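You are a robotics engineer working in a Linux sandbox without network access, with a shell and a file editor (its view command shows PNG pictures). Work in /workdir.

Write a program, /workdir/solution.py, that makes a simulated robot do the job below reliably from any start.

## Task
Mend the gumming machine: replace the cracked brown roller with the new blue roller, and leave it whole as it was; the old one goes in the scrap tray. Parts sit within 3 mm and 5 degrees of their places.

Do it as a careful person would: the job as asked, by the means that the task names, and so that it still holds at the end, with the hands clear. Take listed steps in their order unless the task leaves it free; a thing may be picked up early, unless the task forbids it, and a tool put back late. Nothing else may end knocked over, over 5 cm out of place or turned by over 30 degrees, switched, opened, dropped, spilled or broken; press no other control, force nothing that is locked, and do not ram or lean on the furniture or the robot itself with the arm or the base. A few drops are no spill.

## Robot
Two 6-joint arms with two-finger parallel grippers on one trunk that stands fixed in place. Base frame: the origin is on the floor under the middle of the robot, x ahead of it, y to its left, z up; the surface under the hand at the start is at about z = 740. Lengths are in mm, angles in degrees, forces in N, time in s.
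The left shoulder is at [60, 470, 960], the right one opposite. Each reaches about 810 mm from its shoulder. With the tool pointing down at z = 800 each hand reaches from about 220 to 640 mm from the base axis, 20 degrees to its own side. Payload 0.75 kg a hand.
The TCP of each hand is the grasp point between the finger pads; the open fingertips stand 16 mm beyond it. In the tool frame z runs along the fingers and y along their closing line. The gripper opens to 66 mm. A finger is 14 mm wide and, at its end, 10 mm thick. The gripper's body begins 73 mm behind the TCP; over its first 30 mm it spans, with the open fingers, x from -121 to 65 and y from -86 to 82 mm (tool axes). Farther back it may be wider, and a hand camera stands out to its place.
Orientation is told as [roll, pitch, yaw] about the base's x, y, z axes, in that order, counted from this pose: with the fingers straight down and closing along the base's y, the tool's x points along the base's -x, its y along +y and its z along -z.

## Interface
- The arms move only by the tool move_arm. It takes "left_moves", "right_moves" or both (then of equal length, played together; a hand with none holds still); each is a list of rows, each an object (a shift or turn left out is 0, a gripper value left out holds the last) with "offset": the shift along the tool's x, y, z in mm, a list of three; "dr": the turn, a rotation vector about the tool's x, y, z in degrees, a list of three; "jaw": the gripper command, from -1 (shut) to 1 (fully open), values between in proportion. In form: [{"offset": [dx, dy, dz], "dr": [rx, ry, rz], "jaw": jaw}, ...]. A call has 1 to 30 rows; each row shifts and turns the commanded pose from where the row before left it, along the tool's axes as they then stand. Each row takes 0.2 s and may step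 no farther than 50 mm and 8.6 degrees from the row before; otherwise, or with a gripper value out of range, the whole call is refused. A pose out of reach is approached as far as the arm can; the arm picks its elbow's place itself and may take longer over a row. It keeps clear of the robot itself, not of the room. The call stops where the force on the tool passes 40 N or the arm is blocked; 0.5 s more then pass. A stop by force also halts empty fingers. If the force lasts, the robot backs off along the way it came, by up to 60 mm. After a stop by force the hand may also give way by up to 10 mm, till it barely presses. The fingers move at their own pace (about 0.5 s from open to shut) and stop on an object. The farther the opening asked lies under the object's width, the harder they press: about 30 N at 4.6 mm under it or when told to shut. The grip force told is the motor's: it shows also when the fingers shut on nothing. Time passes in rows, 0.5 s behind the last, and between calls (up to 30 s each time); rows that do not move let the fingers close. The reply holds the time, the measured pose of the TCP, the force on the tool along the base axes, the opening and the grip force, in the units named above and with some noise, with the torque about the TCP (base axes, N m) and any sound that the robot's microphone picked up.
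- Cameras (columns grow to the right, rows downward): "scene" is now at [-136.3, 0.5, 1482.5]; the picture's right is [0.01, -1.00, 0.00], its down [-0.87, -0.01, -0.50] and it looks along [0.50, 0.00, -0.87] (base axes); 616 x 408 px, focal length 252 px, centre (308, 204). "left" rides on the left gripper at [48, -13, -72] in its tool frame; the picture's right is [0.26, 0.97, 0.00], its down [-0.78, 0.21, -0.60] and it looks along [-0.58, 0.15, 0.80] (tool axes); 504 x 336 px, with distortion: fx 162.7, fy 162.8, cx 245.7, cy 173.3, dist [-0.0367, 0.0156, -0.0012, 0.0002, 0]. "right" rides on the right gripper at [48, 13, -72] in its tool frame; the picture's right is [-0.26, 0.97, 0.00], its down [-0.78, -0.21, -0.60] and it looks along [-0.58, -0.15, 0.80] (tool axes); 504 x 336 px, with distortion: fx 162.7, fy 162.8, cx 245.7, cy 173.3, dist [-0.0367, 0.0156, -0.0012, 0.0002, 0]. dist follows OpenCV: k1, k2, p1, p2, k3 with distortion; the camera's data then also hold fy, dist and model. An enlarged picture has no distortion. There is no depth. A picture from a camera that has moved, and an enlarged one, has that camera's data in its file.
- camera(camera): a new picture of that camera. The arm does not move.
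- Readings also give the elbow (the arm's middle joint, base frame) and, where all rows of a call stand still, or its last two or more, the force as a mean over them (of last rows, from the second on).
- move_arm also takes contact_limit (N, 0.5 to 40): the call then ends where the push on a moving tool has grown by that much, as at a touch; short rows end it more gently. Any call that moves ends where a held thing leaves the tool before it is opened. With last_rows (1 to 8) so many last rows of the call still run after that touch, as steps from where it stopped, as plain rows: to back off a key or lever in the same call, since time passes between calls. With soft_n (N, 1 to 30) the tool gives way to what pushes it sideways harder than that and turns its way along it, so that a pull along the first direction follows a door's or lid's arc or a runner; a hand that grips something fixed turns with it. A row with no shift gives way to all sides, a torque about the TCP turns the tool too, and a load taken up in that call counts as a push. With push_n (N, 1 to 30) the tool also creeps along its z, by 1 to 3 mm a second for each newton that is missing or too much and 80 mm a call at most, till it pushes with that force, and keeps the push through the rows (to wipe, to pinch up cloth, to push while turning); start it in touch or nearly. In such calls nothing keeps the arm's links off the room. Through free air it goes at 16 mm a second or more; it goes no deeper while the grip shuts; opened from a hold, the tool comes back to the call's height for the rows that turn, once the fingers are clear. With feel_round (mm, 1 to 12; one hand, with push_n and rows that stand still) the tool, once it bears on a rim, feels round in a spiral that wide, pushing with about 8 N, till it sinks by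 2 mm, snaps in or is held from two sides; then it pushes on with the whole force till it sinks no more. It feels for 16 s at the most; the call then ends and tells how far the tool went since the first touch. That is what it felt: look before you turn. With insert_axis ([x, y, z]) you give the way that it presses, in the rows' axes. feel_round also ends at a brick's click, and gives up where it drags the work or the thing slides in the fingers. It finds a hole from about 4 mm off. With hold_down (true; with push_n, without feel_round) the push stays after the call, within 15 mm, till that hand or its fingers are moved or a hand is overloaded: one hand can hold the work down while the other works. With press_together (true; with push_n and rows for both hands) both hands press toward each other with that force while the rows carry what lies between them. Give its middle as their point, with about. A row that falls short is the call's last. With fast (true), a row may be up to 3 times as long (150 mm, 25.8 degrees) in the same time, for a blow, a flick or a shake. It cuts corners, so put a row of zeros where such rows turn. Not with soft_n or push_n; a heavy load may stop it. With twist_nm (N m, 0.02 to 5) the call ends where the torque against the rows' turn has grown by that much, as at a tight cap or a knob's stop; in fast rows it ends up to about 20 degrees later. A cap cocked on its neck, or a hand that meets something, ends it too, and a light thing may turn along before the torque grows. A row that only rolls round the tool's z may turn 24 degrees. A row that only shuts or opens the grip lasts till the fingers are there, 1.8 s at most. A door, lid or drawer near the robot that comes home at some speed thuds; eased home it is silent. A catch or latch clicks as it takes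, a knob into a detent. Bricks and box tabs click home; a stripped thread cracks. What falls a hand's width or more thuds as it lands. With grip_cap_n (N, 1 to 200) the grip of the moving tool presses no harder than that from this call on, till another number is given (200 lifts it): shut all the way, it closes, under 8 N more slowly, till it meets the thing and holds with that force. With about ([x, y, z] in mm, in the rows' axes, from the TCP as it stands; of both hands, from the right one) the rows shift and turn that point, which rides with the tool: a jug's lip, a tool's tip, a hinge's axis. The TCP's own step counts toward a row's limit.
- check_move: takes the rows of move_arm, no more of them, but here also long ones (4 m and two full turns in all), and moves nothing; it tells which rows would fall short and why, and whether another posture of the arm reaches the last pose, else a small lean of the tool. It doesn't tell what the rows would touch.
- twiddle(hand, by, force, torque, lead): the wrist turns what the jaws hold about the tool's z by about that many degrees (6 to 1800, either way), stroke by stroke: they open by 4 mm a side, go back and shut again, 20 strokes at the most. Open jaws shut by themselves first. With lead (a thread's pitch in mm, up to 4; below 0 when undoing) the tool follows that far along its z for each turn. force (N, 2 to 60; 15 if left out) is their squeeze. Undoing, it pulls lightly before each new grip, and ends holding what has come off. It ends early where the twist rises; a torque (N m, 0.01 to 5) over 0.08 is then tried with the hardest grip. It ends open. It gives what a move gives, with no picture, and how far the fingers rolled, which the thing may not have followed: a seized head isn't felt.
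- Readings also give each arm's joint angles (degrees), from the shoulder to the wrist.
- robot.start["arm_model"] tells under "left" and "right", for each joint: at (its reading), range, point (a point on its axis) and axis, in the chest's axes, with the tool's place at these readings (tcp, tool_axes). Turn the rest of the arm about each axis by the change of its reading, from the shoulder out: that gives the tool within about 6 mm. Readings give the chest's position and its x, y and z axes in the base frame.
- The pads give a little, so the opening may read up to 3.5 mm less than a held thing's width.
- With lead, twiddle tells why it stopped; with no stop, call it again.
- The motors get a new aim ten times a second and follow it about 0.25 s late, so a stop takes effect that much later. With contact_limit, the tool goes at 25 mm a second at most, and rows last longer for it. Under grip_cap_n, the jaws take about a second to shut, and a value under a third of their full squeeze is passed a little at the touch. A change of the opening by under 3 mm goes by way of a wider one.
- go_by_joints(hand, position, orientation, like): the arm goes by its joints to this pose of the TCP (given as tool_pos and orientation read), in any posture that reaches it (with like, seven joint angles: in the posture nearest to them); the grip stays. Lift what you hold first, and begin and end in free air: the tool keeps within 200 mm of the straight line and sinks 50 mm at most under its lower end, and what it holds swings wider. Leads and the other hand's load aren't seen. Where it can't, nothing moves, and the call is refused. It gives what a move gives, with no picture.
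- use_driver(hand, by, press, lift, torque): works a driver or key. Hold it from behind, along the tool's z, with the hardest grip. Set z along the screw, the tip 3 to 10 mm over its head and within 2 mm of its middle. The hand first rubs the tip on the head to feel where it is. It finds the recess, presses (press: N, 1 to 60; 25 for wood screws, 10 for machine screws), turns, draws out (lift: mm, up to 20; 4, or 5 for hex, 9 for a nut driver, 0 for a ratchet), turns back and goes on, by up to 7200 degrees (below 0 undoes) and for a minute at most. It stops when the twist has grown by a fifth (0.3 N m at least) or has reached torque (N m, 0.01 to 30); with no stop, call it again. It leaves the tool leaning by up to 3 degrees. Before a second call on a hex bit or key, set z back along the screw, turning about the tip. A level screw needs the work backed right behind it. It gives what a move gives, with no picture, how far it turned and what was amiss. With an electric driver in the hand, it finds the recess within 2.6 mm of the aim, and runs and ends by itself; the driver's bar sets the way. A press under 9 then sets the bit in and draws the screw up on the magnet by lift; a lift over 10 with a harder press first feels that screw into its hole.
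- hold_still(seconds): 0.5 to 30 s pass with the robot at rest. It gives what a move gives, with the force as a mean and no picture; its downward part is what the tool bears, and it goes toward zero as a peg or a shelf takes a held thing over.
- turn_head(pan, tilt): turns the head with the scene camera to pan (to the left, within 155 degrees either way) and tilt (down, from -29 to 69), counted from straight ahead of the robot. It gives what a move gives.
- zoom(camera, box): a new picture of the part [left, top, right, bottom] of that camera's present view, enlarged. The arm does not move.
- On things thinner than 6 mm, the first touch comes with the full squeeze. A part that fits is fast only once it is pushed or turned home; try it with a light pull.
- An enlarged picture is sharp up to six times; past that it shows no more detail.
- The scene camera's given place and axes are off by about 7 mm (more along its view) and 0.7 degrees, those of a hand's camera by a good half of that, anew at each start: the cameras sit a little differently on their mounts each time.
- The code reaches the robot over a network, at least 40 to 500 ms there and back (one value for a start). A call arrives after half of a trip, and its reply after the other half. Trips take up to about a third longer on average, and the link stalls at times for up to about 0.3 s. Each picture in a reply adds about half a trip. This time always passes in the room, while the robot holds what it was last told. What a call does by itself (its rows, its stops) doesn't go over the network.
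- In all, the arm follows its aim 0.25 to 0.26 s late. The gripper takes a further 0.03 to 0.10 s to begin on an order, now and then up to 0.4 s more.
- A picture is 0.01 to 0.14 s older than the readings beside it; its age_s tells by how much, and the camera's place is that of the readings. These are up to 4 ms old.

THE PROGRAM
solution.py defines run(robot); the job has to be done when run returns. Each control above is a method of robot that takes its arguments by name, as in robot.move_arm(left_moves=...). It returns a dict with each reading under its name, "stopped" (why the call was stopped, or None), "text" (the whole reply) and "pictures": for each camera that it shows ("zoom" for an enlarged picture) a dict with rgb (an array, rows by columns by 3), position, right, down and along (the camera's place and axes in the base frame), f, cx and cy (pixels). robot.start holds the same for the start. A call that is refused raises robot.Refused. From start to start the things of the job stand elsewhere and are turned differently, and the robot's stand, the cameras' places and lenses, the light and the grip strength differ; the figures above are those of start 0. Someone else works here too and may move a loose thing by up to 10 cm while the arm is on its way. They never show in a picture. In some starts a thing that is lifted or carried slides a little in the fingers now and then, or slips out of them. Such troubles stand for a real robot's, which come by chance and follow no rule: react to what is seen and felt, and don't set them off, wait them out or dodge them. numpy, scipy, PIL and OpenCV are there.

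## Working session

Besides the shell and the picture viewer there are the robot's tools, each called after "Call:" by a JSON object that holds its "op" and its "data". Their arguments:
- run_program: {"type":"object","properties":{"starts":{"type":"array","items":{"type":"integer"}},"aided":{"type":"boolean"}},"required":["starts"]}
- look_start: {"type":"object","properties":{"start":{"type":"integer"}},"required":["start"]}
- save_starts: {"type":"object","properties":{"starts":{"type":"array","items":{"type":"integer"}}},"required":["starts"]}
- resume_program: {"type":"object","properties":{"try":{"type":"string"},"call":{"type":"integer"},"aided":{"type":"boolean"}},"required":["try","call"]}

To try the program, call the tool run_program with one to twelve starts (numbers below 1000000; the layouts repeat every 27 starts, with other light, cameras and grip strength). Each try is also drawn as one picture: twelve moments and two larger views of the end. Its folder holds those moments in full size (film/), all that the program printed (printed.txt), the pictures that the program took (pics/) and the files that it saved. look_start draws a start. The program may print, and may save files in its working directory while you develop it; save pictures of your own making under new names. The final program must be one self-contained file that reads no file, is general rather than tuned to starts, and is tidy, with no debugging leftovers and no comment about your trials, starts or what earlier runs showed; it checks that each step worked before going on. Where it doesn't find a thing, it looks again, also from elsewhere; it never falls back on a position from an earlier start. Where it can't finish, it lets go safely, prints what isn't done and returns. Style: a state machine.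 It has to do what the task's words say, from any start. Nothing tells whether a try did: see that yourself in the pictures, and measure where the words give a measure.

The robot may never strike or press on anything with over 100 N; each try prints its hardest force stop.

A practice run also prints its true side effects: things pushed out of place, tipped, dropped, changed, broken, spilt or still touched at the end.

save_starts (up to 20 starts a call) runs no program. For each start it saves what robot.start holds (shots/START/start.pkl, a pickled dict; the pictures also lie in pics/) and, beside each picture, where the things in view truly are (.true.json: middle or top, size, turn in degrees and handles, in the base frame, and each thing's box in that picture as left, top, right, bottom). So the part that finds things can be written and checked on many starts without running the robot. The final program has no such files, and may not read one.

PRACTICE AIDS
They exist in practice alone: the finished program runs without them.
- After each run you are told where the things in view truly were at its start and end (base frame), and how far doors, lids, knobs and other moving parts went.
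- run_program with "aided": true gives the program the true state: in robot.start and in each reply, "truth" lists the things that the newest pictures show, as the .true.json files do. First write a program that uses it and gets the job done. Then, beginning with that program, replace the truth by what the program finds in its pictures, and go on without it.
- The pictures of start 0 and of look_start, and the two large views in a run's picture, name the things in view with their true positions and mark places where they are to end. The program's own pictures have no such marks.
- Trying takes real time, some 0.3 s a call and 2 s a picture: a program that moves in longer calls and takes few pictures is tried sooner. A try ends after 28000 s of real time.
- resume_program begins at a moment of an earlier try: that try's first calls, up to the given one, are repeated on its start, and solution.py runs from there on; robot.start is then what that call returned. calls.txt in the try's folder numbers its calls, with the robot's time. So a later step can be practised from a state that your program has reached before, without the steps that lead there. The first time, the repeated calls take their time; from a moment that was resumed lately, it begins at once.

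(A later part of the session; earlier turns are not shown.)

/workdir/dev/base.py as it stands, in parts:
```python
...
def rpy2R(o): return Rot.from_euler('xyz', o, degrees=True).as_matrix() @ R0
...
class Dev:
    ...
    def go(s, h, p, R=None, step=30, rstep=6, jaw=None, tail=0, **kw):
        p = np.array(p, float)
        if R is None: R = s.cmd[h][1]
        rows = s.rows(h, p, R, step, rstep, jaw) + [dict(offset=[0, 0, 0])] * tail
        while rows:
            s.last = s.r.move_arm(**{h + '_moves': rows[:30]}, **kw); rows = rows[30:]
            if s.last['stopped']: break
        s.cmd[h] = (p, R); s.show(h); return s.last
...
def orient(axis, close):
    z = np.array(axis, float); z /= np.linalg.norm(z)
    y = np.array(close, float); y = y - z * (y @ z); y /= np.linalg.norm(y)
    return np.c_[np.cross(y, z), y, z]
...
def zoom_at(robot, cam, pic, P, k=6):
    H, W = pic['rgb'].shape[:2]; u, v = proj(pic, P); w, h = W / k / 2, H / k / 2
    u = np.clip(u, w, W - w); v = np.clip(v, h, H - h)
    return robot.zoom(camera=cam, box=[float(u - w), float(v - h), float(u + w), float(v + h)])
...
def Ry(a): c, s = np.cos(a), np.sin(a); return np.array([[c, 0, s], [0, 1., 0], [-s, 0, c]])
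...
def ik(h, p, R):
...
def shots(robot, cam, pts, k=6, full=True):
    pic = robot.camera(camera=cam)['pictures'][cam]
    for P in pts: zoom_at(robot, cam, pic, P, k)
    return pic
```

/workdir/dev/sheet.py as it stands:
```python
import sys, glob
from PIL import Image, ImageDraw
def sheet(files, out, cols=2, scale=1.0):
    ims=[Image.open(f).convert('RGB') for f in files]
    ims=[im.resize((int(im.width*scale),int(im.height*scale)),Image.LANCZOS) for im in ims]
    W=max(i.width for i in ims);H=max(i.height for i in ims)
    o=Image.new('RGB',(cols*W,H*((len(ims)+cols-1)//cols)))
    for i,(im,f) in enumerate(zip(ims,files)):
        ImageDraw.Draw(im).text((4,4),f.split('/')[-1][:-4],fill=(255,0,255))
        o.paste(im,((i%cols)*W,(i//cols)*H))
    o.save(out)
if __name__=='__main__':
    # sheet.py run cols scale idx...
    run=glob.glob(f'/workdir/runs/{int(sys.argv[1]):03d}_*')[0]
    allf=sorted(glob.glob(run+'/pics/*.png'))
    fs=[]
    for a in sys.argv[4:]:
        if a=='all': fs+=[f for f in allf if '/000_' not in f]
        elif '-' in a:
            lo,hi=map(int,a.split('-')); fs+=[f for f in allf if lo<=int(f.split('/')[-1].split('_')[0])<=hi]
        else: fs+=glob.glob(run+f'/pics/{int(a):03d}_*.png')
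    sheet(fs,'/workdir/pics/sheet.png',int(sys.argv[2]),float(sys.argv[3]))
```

View /workdir/pics/sheet.png

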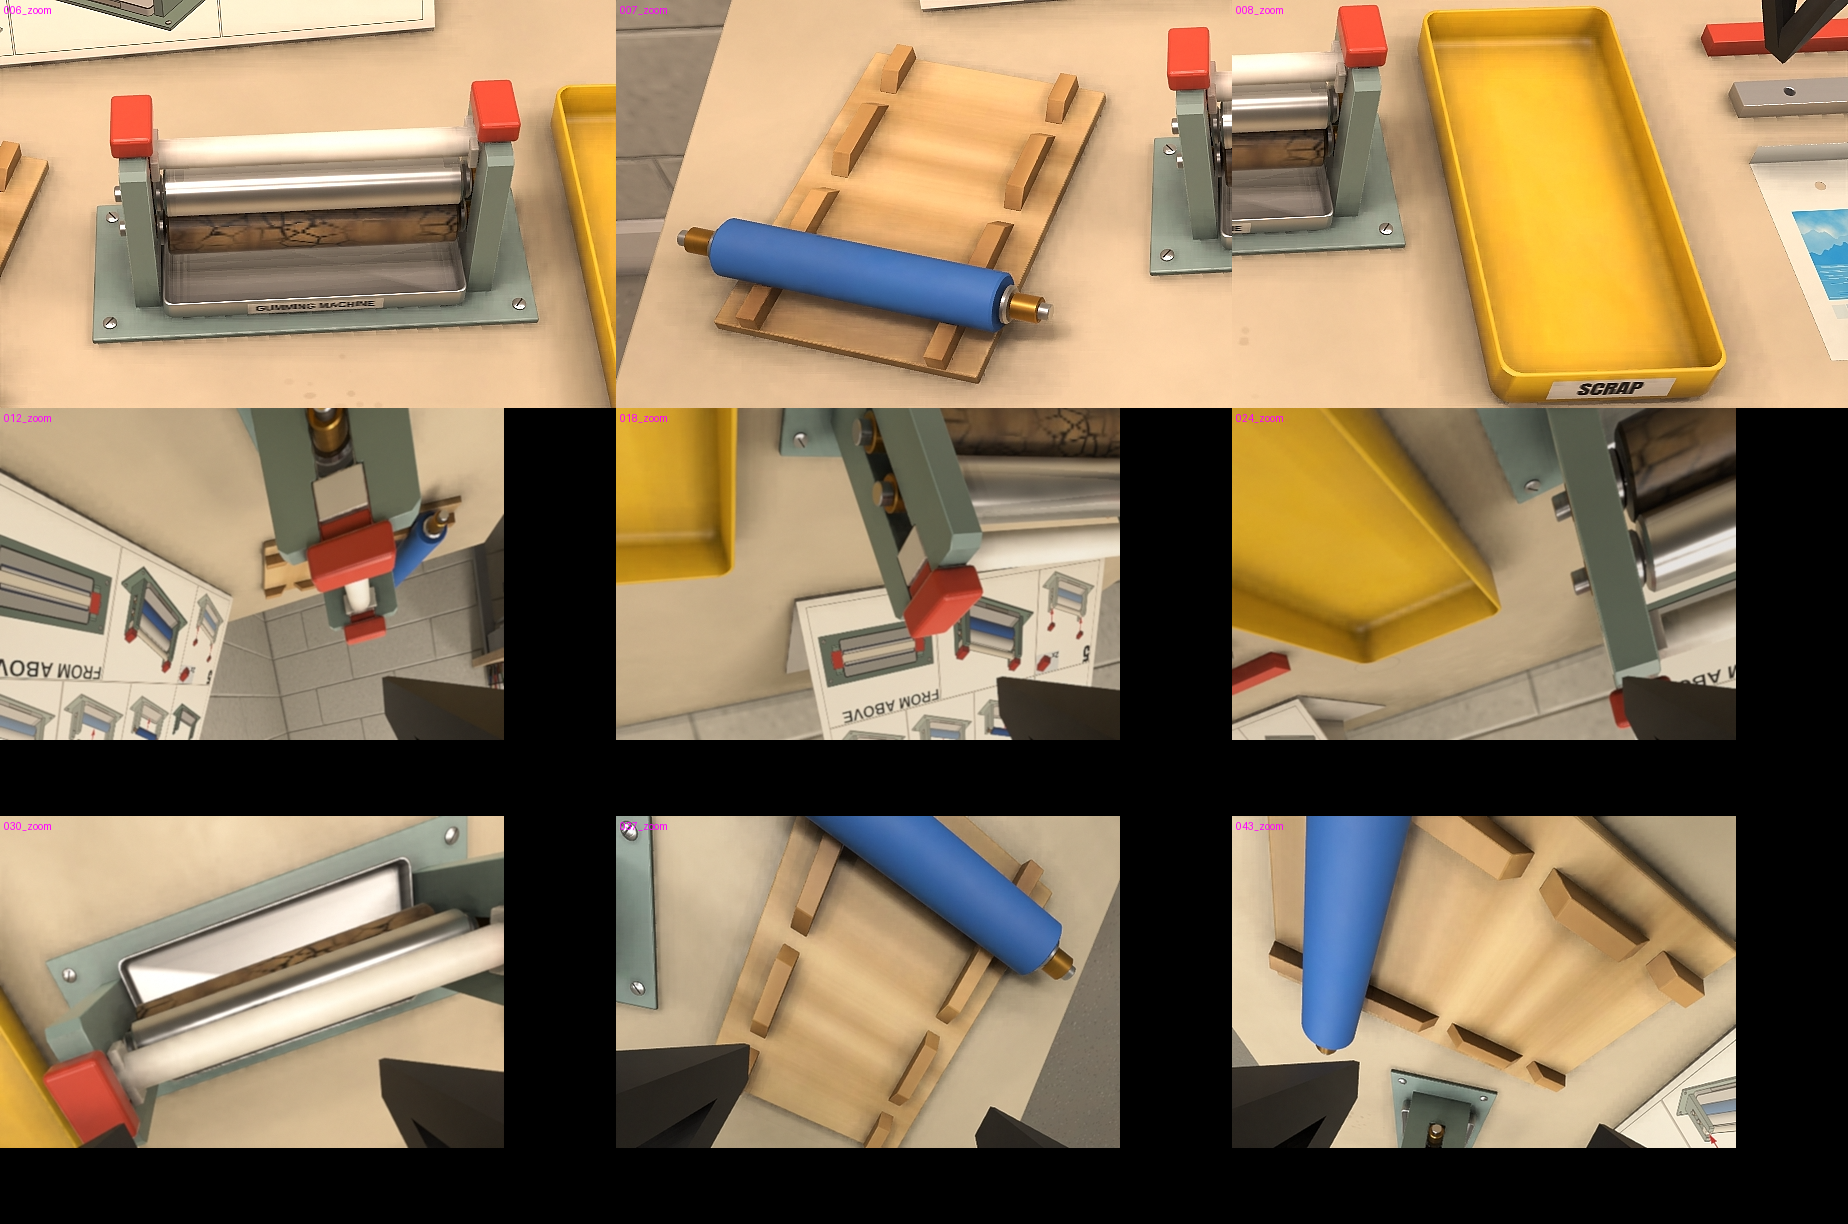

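```bash
cd /workdir; python3 dev/sheet.py 4 2 1.6 6 12 18 24
```

```text
(no output)
```

View /workdir/pics/sheet.png

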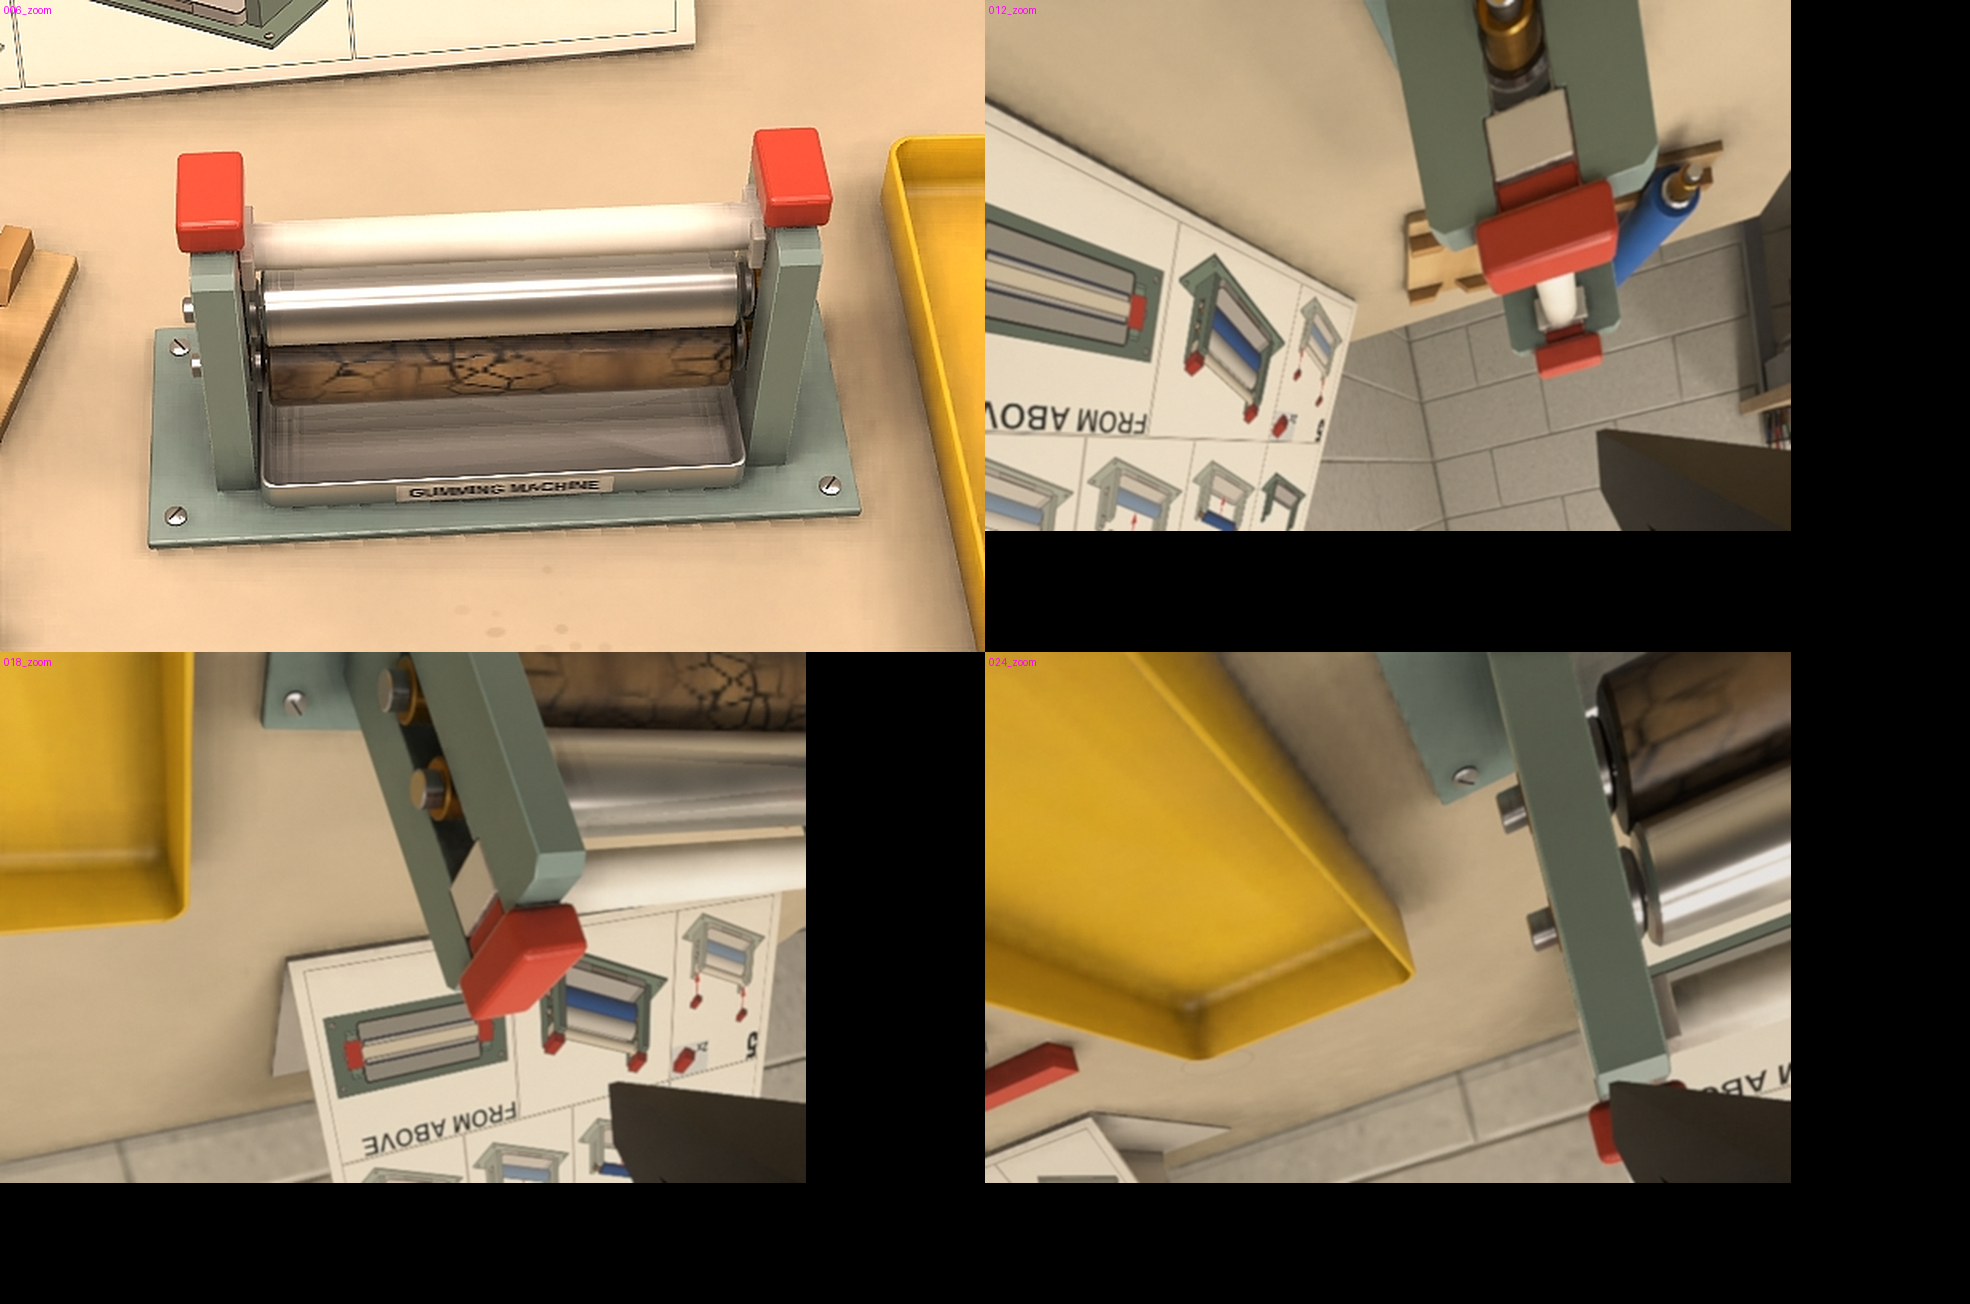

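```bash
cd /workdir; cat > dev/util.py <<'EOF'
import json, glob, numpy as np, cv2
from PIL import Image
def rundir(n, start=None):
    g = sorted(glob.glob(f'/workdir/runs/{n:03d}_*'))
    return g[0]
def load(n, i, name='*'):
    f = glob.glob(f'{rundir(n)}/pics/{i:03d}_{name}.png')[0]
    d = json.load(open(f[:-4] + '.json'))
    d = {k: (np.array(v) if isinstance(v, list) else v) for k, v in d.items()}
    d['rgb'] = np.array(Image.open(f).convert('RGB'))
    return d
def tile(ims, cols, out='/workdir/pics/sheet.png'):
    H = max(i.shape[0] for i in ims); W = max(i.shape[1] for i in ims)
    o = np.zeros((H * ((len(ims) + cols - 1) // cols), W * cols, 3), np.uint8)
    for k, i in enumerate(ims): o[k // cols * H:k // cols * H + i.shape[0], k % cols * W:k % cols * W + i.shape[1]] = i
    Image.fromarray(o).save(out)
EOF
cat > /tmp/t.py <<'EOF'
import sys; sys.path.insert(0,'/workdir/dev')
from util import *
np.set_printoptions(precision=1,suppress=True)
p=load(4,6); print({k:v for k,v in p.items() if k!='rgb'})
def back(p,u,v,z):
    d=p['along']+p['right']*(u/1.6-p['cx'])/p['f']+p['down']*(v/1.6-p['cy'])/p['f']
    return p['position']+d*(z-p['position'][2])/d[2]
for n,u,v,z in [('plate fl',150,543,746),('plate fr',860,510,746),('plate bl',157,328,746),('post l',216,490,746),('post l',256,488,746),('post r',745,466,746),('post r',786,464,746),
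  ('cap',178,155,886),('cap',243,152,886),('cap',178,222,886),('cap',754,131,886),('cap',817,128,886),('cap',832,195,886),('pan',262,483,760),('pan',745,462,760),('screw',175,516,747),('screw',830,484,747)]:
    print(n,back(p,u,v,z))
EOF
python3 /tmp/t.py; cat runs/004*/pics/012_zoom.json; cat runs/004*/pics/011_right.json
```

```text
{'position': array([-125. ,   -4.4, 1495.8]), 'right': array([-0.1, -1. ,  0. ]), 'down': array([-0.8,  0. , -0.6]), 'along': array([ 0.6, -0. , -0.8]), 'f': 1433.3, 'cx': 276.8, 'cy': 210.6, 'age_s': 0.045}
plate fl [400.9  83.5 746. ]
plate fr [ 401.7 -200.2  746. ]
plate bl [512.5  83.7 746. ]
post l [425.5  57.7 746. ]
post l [425.6  41.5 746. ]
post r [ 426.  -157.2  746. ]
post r [ 426.1 -174.1  746. ]
cap [477.3  61.6 886. ]
cap [477.6  37.5 886. ]
cap [443.4  61.  886. ]
cap [ 478.3 -153.7  886. ]
cap [ 478.6 -177.5  886. ]
cap [ 444.  -177.5  886. ]
pan [417.7  38.3 760. ]
pan [ 417.7 -154.7  760. ]
screw [412.8  73.8 747. ]
screw [ 414.4 -190.1  747. ]
{"position": [441.0, -348.1, 932.8], "right": [-0.9681, 0.1405, 0.2073], "down": [0.2025, -0.0472, 0.9781], "along": [0.1472, 0.9889, 0.0173], "f": 393.9, "cx": 259.7, "cy": 373.8, "age_s": 0.014}{"position": [441.0, -348.2, 932.9], "right": [-0.9682, 0.14, 0.2072], "down": [0.2024, -0.0469, 0.9782], "along": [0.1467, 0.989, 0.0171], "f": 162.7, "cx": 245.7, "cy": 173.3, "fy": 162.8, "dist": [-0.0367, 0.0156, -0.0012, 0.0002, 0], "model": "radial", "age_s": 0.037}
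```

```bash
cd /workdir; cat > dev/p1_geometry.py <<'EOF'
import cv2
import numpy as np
from scipy import ndimage
from scipy.spatial.transform import Rotation

X, Y, Z = np.eye(3)


# ---------------------------------------------------------------- poses (4 x 4 matrices, mm and degrees)

def unit(v):
    v = np.asarray(v, float)
    return v / np.maximum(np.linalg.norm(v, axis=-1, keepdims=True), 1e-12)


def turn(rotvec):
    return cv2.Rodrigues(np.radians(np.asarray(rotvec, float)))[0]


def rotvec(R):
    return Rotation.from_matrix(R[:3, :3]).as_rotvec(degrees=True)


def pose(p=(0, 0, 0), R=np.eye(3)):
    T = np.eye(4)
    T[:3, :3], T[:3, 3] = R, p
    return T


def step(x):
    """The pose for three shifts and a rotation vector."""
    return pose(x[:3], turn(x[3:6]))


def unstep(T):
    return np.r_[T[:3, 3], rotvec(T)]


def inv(T):
    return pose(-T[:3, :3].T @ T[:3, 3], T[:3, :3].T)


def apply(T, points):
    return np.asarray(points, float) @ T[:3, :3].T + T[:3, 3]


def shifted(T, shift):
    return pose(T[:3, 3] + shift, T[:3, :3])


def flat(x, y, z, yaw):
    return pose((x, y, z), turn(Z * yaw))


def yaw_of(T):
    """The heading of a thing whose length lies along its y."""
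    return float(np.degrees(np.arctan2(-T[0, 1], T[1, 1])))


def wrap(angle, period=360):
    return (angle + period / 2) % period - period / 2
EOF
cat > dev/p2_shapes.py <<'EOF'


# ---------------------------------------------------------------- shapes

class Solid:
    """A convex piece of one material: its bounding planes, and its edges as
    (end, end, rounding, normal of one face, normal of the other, faces meet in a visible crease)."""

    def __init__(self, material, normals, offsets, edges, corners):
        self.material, self.edges, self.corners = material, edges, np.array(corners, float)
        self.normals, self.offsets = np.array(normals, float), np.array(offsets, float)


def prism(material, outline, y0, y1, rounding=0.0):
    """A convex outline in x and z, drawn out along y."""
    ring = np.array([(x, 0, z) for x, z in outline], float)
    sides = unit(np.cross(np.roll(ring, -1, 0) - ring, Y))
    sides *= np.sign(sides[0] @ (ring[0] - ring.mean(0)))
    y0, y1 = sorted((y0, y1))
    before = np.roll(sides, 1, 0)
    core = ring - rounding * (sides + before) / (1 + np.sum(sides * before, 1, keepdims=True))
    low, high = core + Y * (y0 + rounding), core + Y * (y1 - rounding)
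    edges = []
    for i, side in enumerate(sides):
        k = (i + 1) % len(ring)
        edges += [(low[i], high[i], rounding, side, before[i], True),
                  (low[i], low[k], rounding, side, -Y, True), (high[i], high[k], rounding, side, Y, True)]
    return Solid(material, [*sides, -Y, Y], [*np.sum(sides * ring, 1), -y0, y1], edges,
                 [*(ring + Y * y0), *(ring + Y * y1)])


def box(material, x0, x1, y0, y1, z0, z1, rounding=0.0):
    return prism(material, [(x0, z0), (x1, z0), (x1, z1), (x0, z1)], y0, y1, rounding)


def cylinder(material, radius, y0, y1, rounding=0.0):
    """A cylinder round the y axis."""
    y0, y1 = sorted((y0, y1))
    angles = np.arange(16) * np.pi / 8
    spokes = np.c_[np.cos(angles), 0 * angles, np.sin(angles)]
    edges = [(Y * (y0 + 2), Y * (y1 - 2), radius, side * Y, 0 * Y, False) for side in (1, -1)]
    for a, b in zip(spokes, np.roll(spokes, -1, 0)):
        reach = (radius - rounding) * 1.015
        for y, face in ((y0 + rounding, -Y), (y1 - rounding, Y)):
            edges.append((a * reach + Y * y, b * reach + Y * y, rounding, unit(a + b), face, False))
    return Solid(material, [*spokes, -Y, Y], [*[radius * 0.985] * 16, -y0, y1], edges,
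                 [*(spokes * radius + Y * y0), *(spokes * radius + Y * y1)])


class Shape:
    """Solids that move as one, with points spread along their edges."""

    def __init__(self, solids, spacing=5.0):
        self.solids = solids
        self.corners = np.vstack([s.corners for s in solids])
        rows, self.material = [], []
        for solid in solids:
            for a, b, rounding, n1, n2, crease in solid.edges:
                length = np.linalg.norm(b - a)
                count = int(np.ceil(length / spacing))
                for t in (np.arange(count) + 0.5) / count:
                    rows.append([*(a + t * (b - a)), *unit(b - a), *n1, *n2, rounding, length / count, crease])
                    self.material.append(solid.material)
        rows = np.array(rows).reshape(-1, 15)
        self.point, self.tangent, self.n1, self.n2 = np.split(rows[:, :12], 4, 1)
        self.rounding, self.length, self.crease = rows[:, 12], rows[:, 13], rows[:, 14] > 0
        self.material = np.array(self.material)

    def outline(self, eye):
        """Edge points as they show from the eye: which ones, where, their outward direction, and
        whether they lie on the solid's outline (else on a crease)."""
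        sight = eye - self.point
        round_ = ~self.n2.any(1)
        across = unit(np.cross(self.tangent, sight))
        toward = sight - self.tangent * np.sum(sight * self.tangent, 1, keepdims=True)
        front1, front2 = np.sum(self.n1 * sight, 1) > 0, np.sum(self.n2 * sight, 1) > 0
        rim = round_ | (front1 != front2)
        side = np.where(round_, self.n1[:, 1], np.sum(across * (self.n1 + self.n2), 1))
        across *= np.where(side < 0, -1, 1)[:, None]
        sine = np.minimum(self.rounding / np.linalg.norm(toward, axis=1), 0.99)[:, None]
        bulge = np.where(rim[:, None], across * np.sqrt(1 - sine ** 2) + unit(toward) * sine, unit(self.n1 + self.n2))
        shown = np.flatnonzero(rim | (front1 & front2 & self.crease))
        return shown, (self.point + bulge * self.rounding[:, None])[shown], across[shown], rim[shown]

    def hits(self, eye, rays):
        """For each ray from the eye: how far along it the shape is met (inf if not), and the material there."""
        nearest, material = np.full(len(rays), np.inf), np.full(len(rays), '', 'U8')
        for solid in self.solids:
            rate = rays @ solid.normals.T
            rate[np.abs(rate) < 1e-9] = 1e-9
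            t = (solid.offsets - solid.normals @ eye) / rate
            enter, leave = np.where(rate < 0, t, -np.inf).max(1), np.where(rate > 0, t, np.inf).min(1)
            met = (enter < leave) & (enter > 0) & (enter < nearest)
            nearest[met], material[met] = enter[met], solid.material
        return nearest, material

    def distance(self, points):
        """A lower bound on how far each point lies outside the shape."""
        return np.min([(points @ s.normals.T - s.offsets).max(-1) for s in self.solids], 0)
EOF
cat > dev/models0.py <<'EOF'
D0 = dict(px=55, py=139, pz=6, yi=97, yo=113, xo=32, xi=9.5, top=130, co=5, coz=5, ci=4, ciz=6, panx=47, pany=94, panz=20,
          capx=19, capy=12, cap0=130, cap1=146, capr=2, plx=9, ply=8, rl=88, col=93, colr=11, bur=7.5, buy=113, shr=4.5, pr=9, fx=14, fz=9, f0=92, f1=95, bx=9, bz=9, by=113)
def models(D):
    g = type('D', (), D); S = (1, -1)
    fr = [box('green', -g.px, g.px, -g.py, g.py, 0, g.pz, 0.8), box('metal', -g.panx, g.panx, -g.pany, g.pany, g.pz, g.panz)]
    fr[1].edges = []
    for sx in S:
        for sy in S:
            fr.append(prism('green', [(sx * x, z) for x, z in [(g.xi, g.pz), (g.xo, g.pz), (g.xo, g.top - g.coz), (g.xo - g.co, g.top), (g.xi + g.ci, g.top), (g.xi, g.top - g.ciz)]], sy * g.yi, sy * g.yo))
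    for sy in S: fr.append(box('green', -g.xi, g.xi, sy * g.yi, sy * g.yo, g.pz, 38))
    def roller(m, r):
        s = [cylinder(m, r, -g.rl, g.rl, 1.5)]
        for sy in S: s += [cylinder('metal', g.colr, sy * g.rl, sy * g.col), cylinder('brass', g.bur, sy * g.col, sy * g.buy), cylinder('metal', g.shr, sy * g.buy, sy * 120)]
        return Shape(s)
    pipe = [cylinder('white', g.pr, -g.f0, g.f0)]
    for sy in S: pipe += [box('white', -g.fx, g.fx, sy * g.f0, sy * g.f1, -g.fz, g.fz), box('white', -g.bx, g.bx, sy * g.f1, sy * g.by, -g.bz, g.bz)]
    cap = Shape([box('red', -g.capx, g.capx, -g.capy, g.capy, g.cap0 - 134, g.cap1 - 134, g.capr), box('red', -g.plx, g.plx, -g.ply, g.ply, -12, g.cap0 - 134)], 3)
    return dict(frame=Shape(fr), brown=roller('brown', 18), blue=roller('blue', 18), steel=roller('metal', 15), pipe=Shape(pipe), capL=cap, capR=cap)
SEAT = dict(frame=pose(), brown=pose([0, 0, 46]), blue=pose([0, 0, 46]), steel=pose([0, 0, 79]), pipe=pose([0, 0, 113]), capL=pose([0, 105, 134]), capR=pose([0, -105, 134]))
EOF
cat > /tmp/t.py <<'EOF'
import sys,pickle; sys.path.insert(0,'/workdir/dev')
from util import *
exec(open('/workdir/dev/base.py').read())
np.set_printoptions(precision=2,suppress=True)
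# colour survey
for s in range(0,20):
    st=pickle.load(open(f'/workdir/shots/{s}/start.pkl','rb'))
    t={x['name']:x for x in json.load(open(f'/workdir/shots/{s}/pics/000_scene.true.json'))['things']}
    out=[]
    for c in ('scene','left','right'):
        im=st['pictures'][c]['rgb'].astype(float)
        out.append(np.percentile(im.reshape(-1,3),[2,90],axis=0).astype(int).ravel())
    print(s,*out)
EOF
python3 /tmp/t.py
cat dev/base.py > solution.py; cat >> solution.py <<'EOF'
def run(robot):
    d = Dev(robot)
    T = {t['name']: t for t in robot.start['truth']}
    M = np.array(T['steel roller']['centre']) - [0, 0, 79]
    robot.turn_head(pan=0, tilt=50)
    d.go('left', [250, 400, 1050], rpy2R([0, 0, -20]))
    d.go('right', [250, -400, 1050], rpy2R([0, 0, 20]))
    pic = shots(robot, 'scene', [M + [0, 0, 70]])
    zoom_at(robot, 'scene', pic, M, 2)
    for h, s in (('right', 1), ('left', -1)):
        for P, a, b in [(M + [0, -s * 105, 200], 0, 0), (M + [0, -s * 20, 190], 15, 15)]:
            R = Ry(np.radians(-b)) @ orient([0, s * np.sin(np.radians(a)), -np.cos(np.radians(a))], [-s, 0, 0])
            if ik(h, P, R) is None: continue
            d.go(h, P + [0, 0, 30], R); d.go(h, P, R)
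            robot.camera(camera=h)
            robot.zoom(camera=h, box=[120, 0, 400, 187])
        d.go(h, P + [0, 0, 40], R)
        d.go(h, [250, -s * 400, 1050], rpy2R([0, 0, s * 20]))
        for j in (1, -.5):
            d.go(h, d.cmd[h][0], jaw=j, tail=5)
            robot.zoom(camera=h, box=[170, 100, 338, 212])
EOF
```

```text
0 [ 36  34  33 229 211 190] [ 26  25  23 238 214 186] [ 11  11  11 179 169 155]
1 [ 24  25  26 174 174 172] [ 16  15  14 186 167 146] [ 12  12  11 196 187 175]
2 [ 34  28  22 242 212 184] [ 17  15  13 234 213 179] [ 20  17  14 218 191 159]
3 [ 24  23  21 175 168 157] [ 13  13  12 190 176 157] [ 12  11   9 201 188 175]
4 [ 31  30  30 184 182 173] [ 14  14  12 182 170 148] [ 12  11  10 195 179 157]
5 [ 29  28  28 180 173 166] [ 16  15  15 202 183 169] [ 11   9   8 204 177 160]
6 [ 33  30  28 224 207 192] [ 22  20  19 245 224 201] [ 22  19  16 236 216 189]
7 [ 27  28  27 227 223 208] [ 10  11  10 178 172 155] [  8   9   8 219 213 193]
8 [ 26  25  24 179 168 155] [ 16  15  15 195 179 168] [ 11  11  11 193 182 172]
9 [ 43  30  23 254 200 170] [ 19  19  19 231 215 197] [ 17  16  16 229 216 199]
10 [ 22  21  21 153 148 141] [ 14  13  12 203 188 164] [ 15  14  11 212 195 180]
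11 [ 35  34  34 229 221 219] [ 19  18  17 220 204 185] [ 20  18  17 217 199 183]
12 [ 32  32  32 206 204 199] [ 21  20  20 249 233 207] [ 21  19  16 255 250 241]
13 [ 31  29  25 215 203 184] [ 14  14  12 189 175 149] [  3   2   2 159 151 131]
14 [ 26  25  22 181 176 160] [ 13  13  11 173 162 141] [ 10  10   8 177 162 146]
15 [ 31  33  33 199 199 188] [ 15  13  12 214 188 166] [ 17  16  15 212 195 178]
16 [ 26  26  26 205 193 189] [ 21  22  23 218 211 202] [  7   7   7 235 226 210]
17 [ 27  27  22 208 199 178] [ 15  14  11 177 162 138] [ 18  15  10 199 171 140]
18 [ 25  27  27 180 180 173] [ 11  12  12 172 166 156] [ 14  14  14 194 188 173]
19 [ 28  28  27 182 177 166] [ 15  15  14 180 173 164] [ 10  11  11 163 159 151]
```

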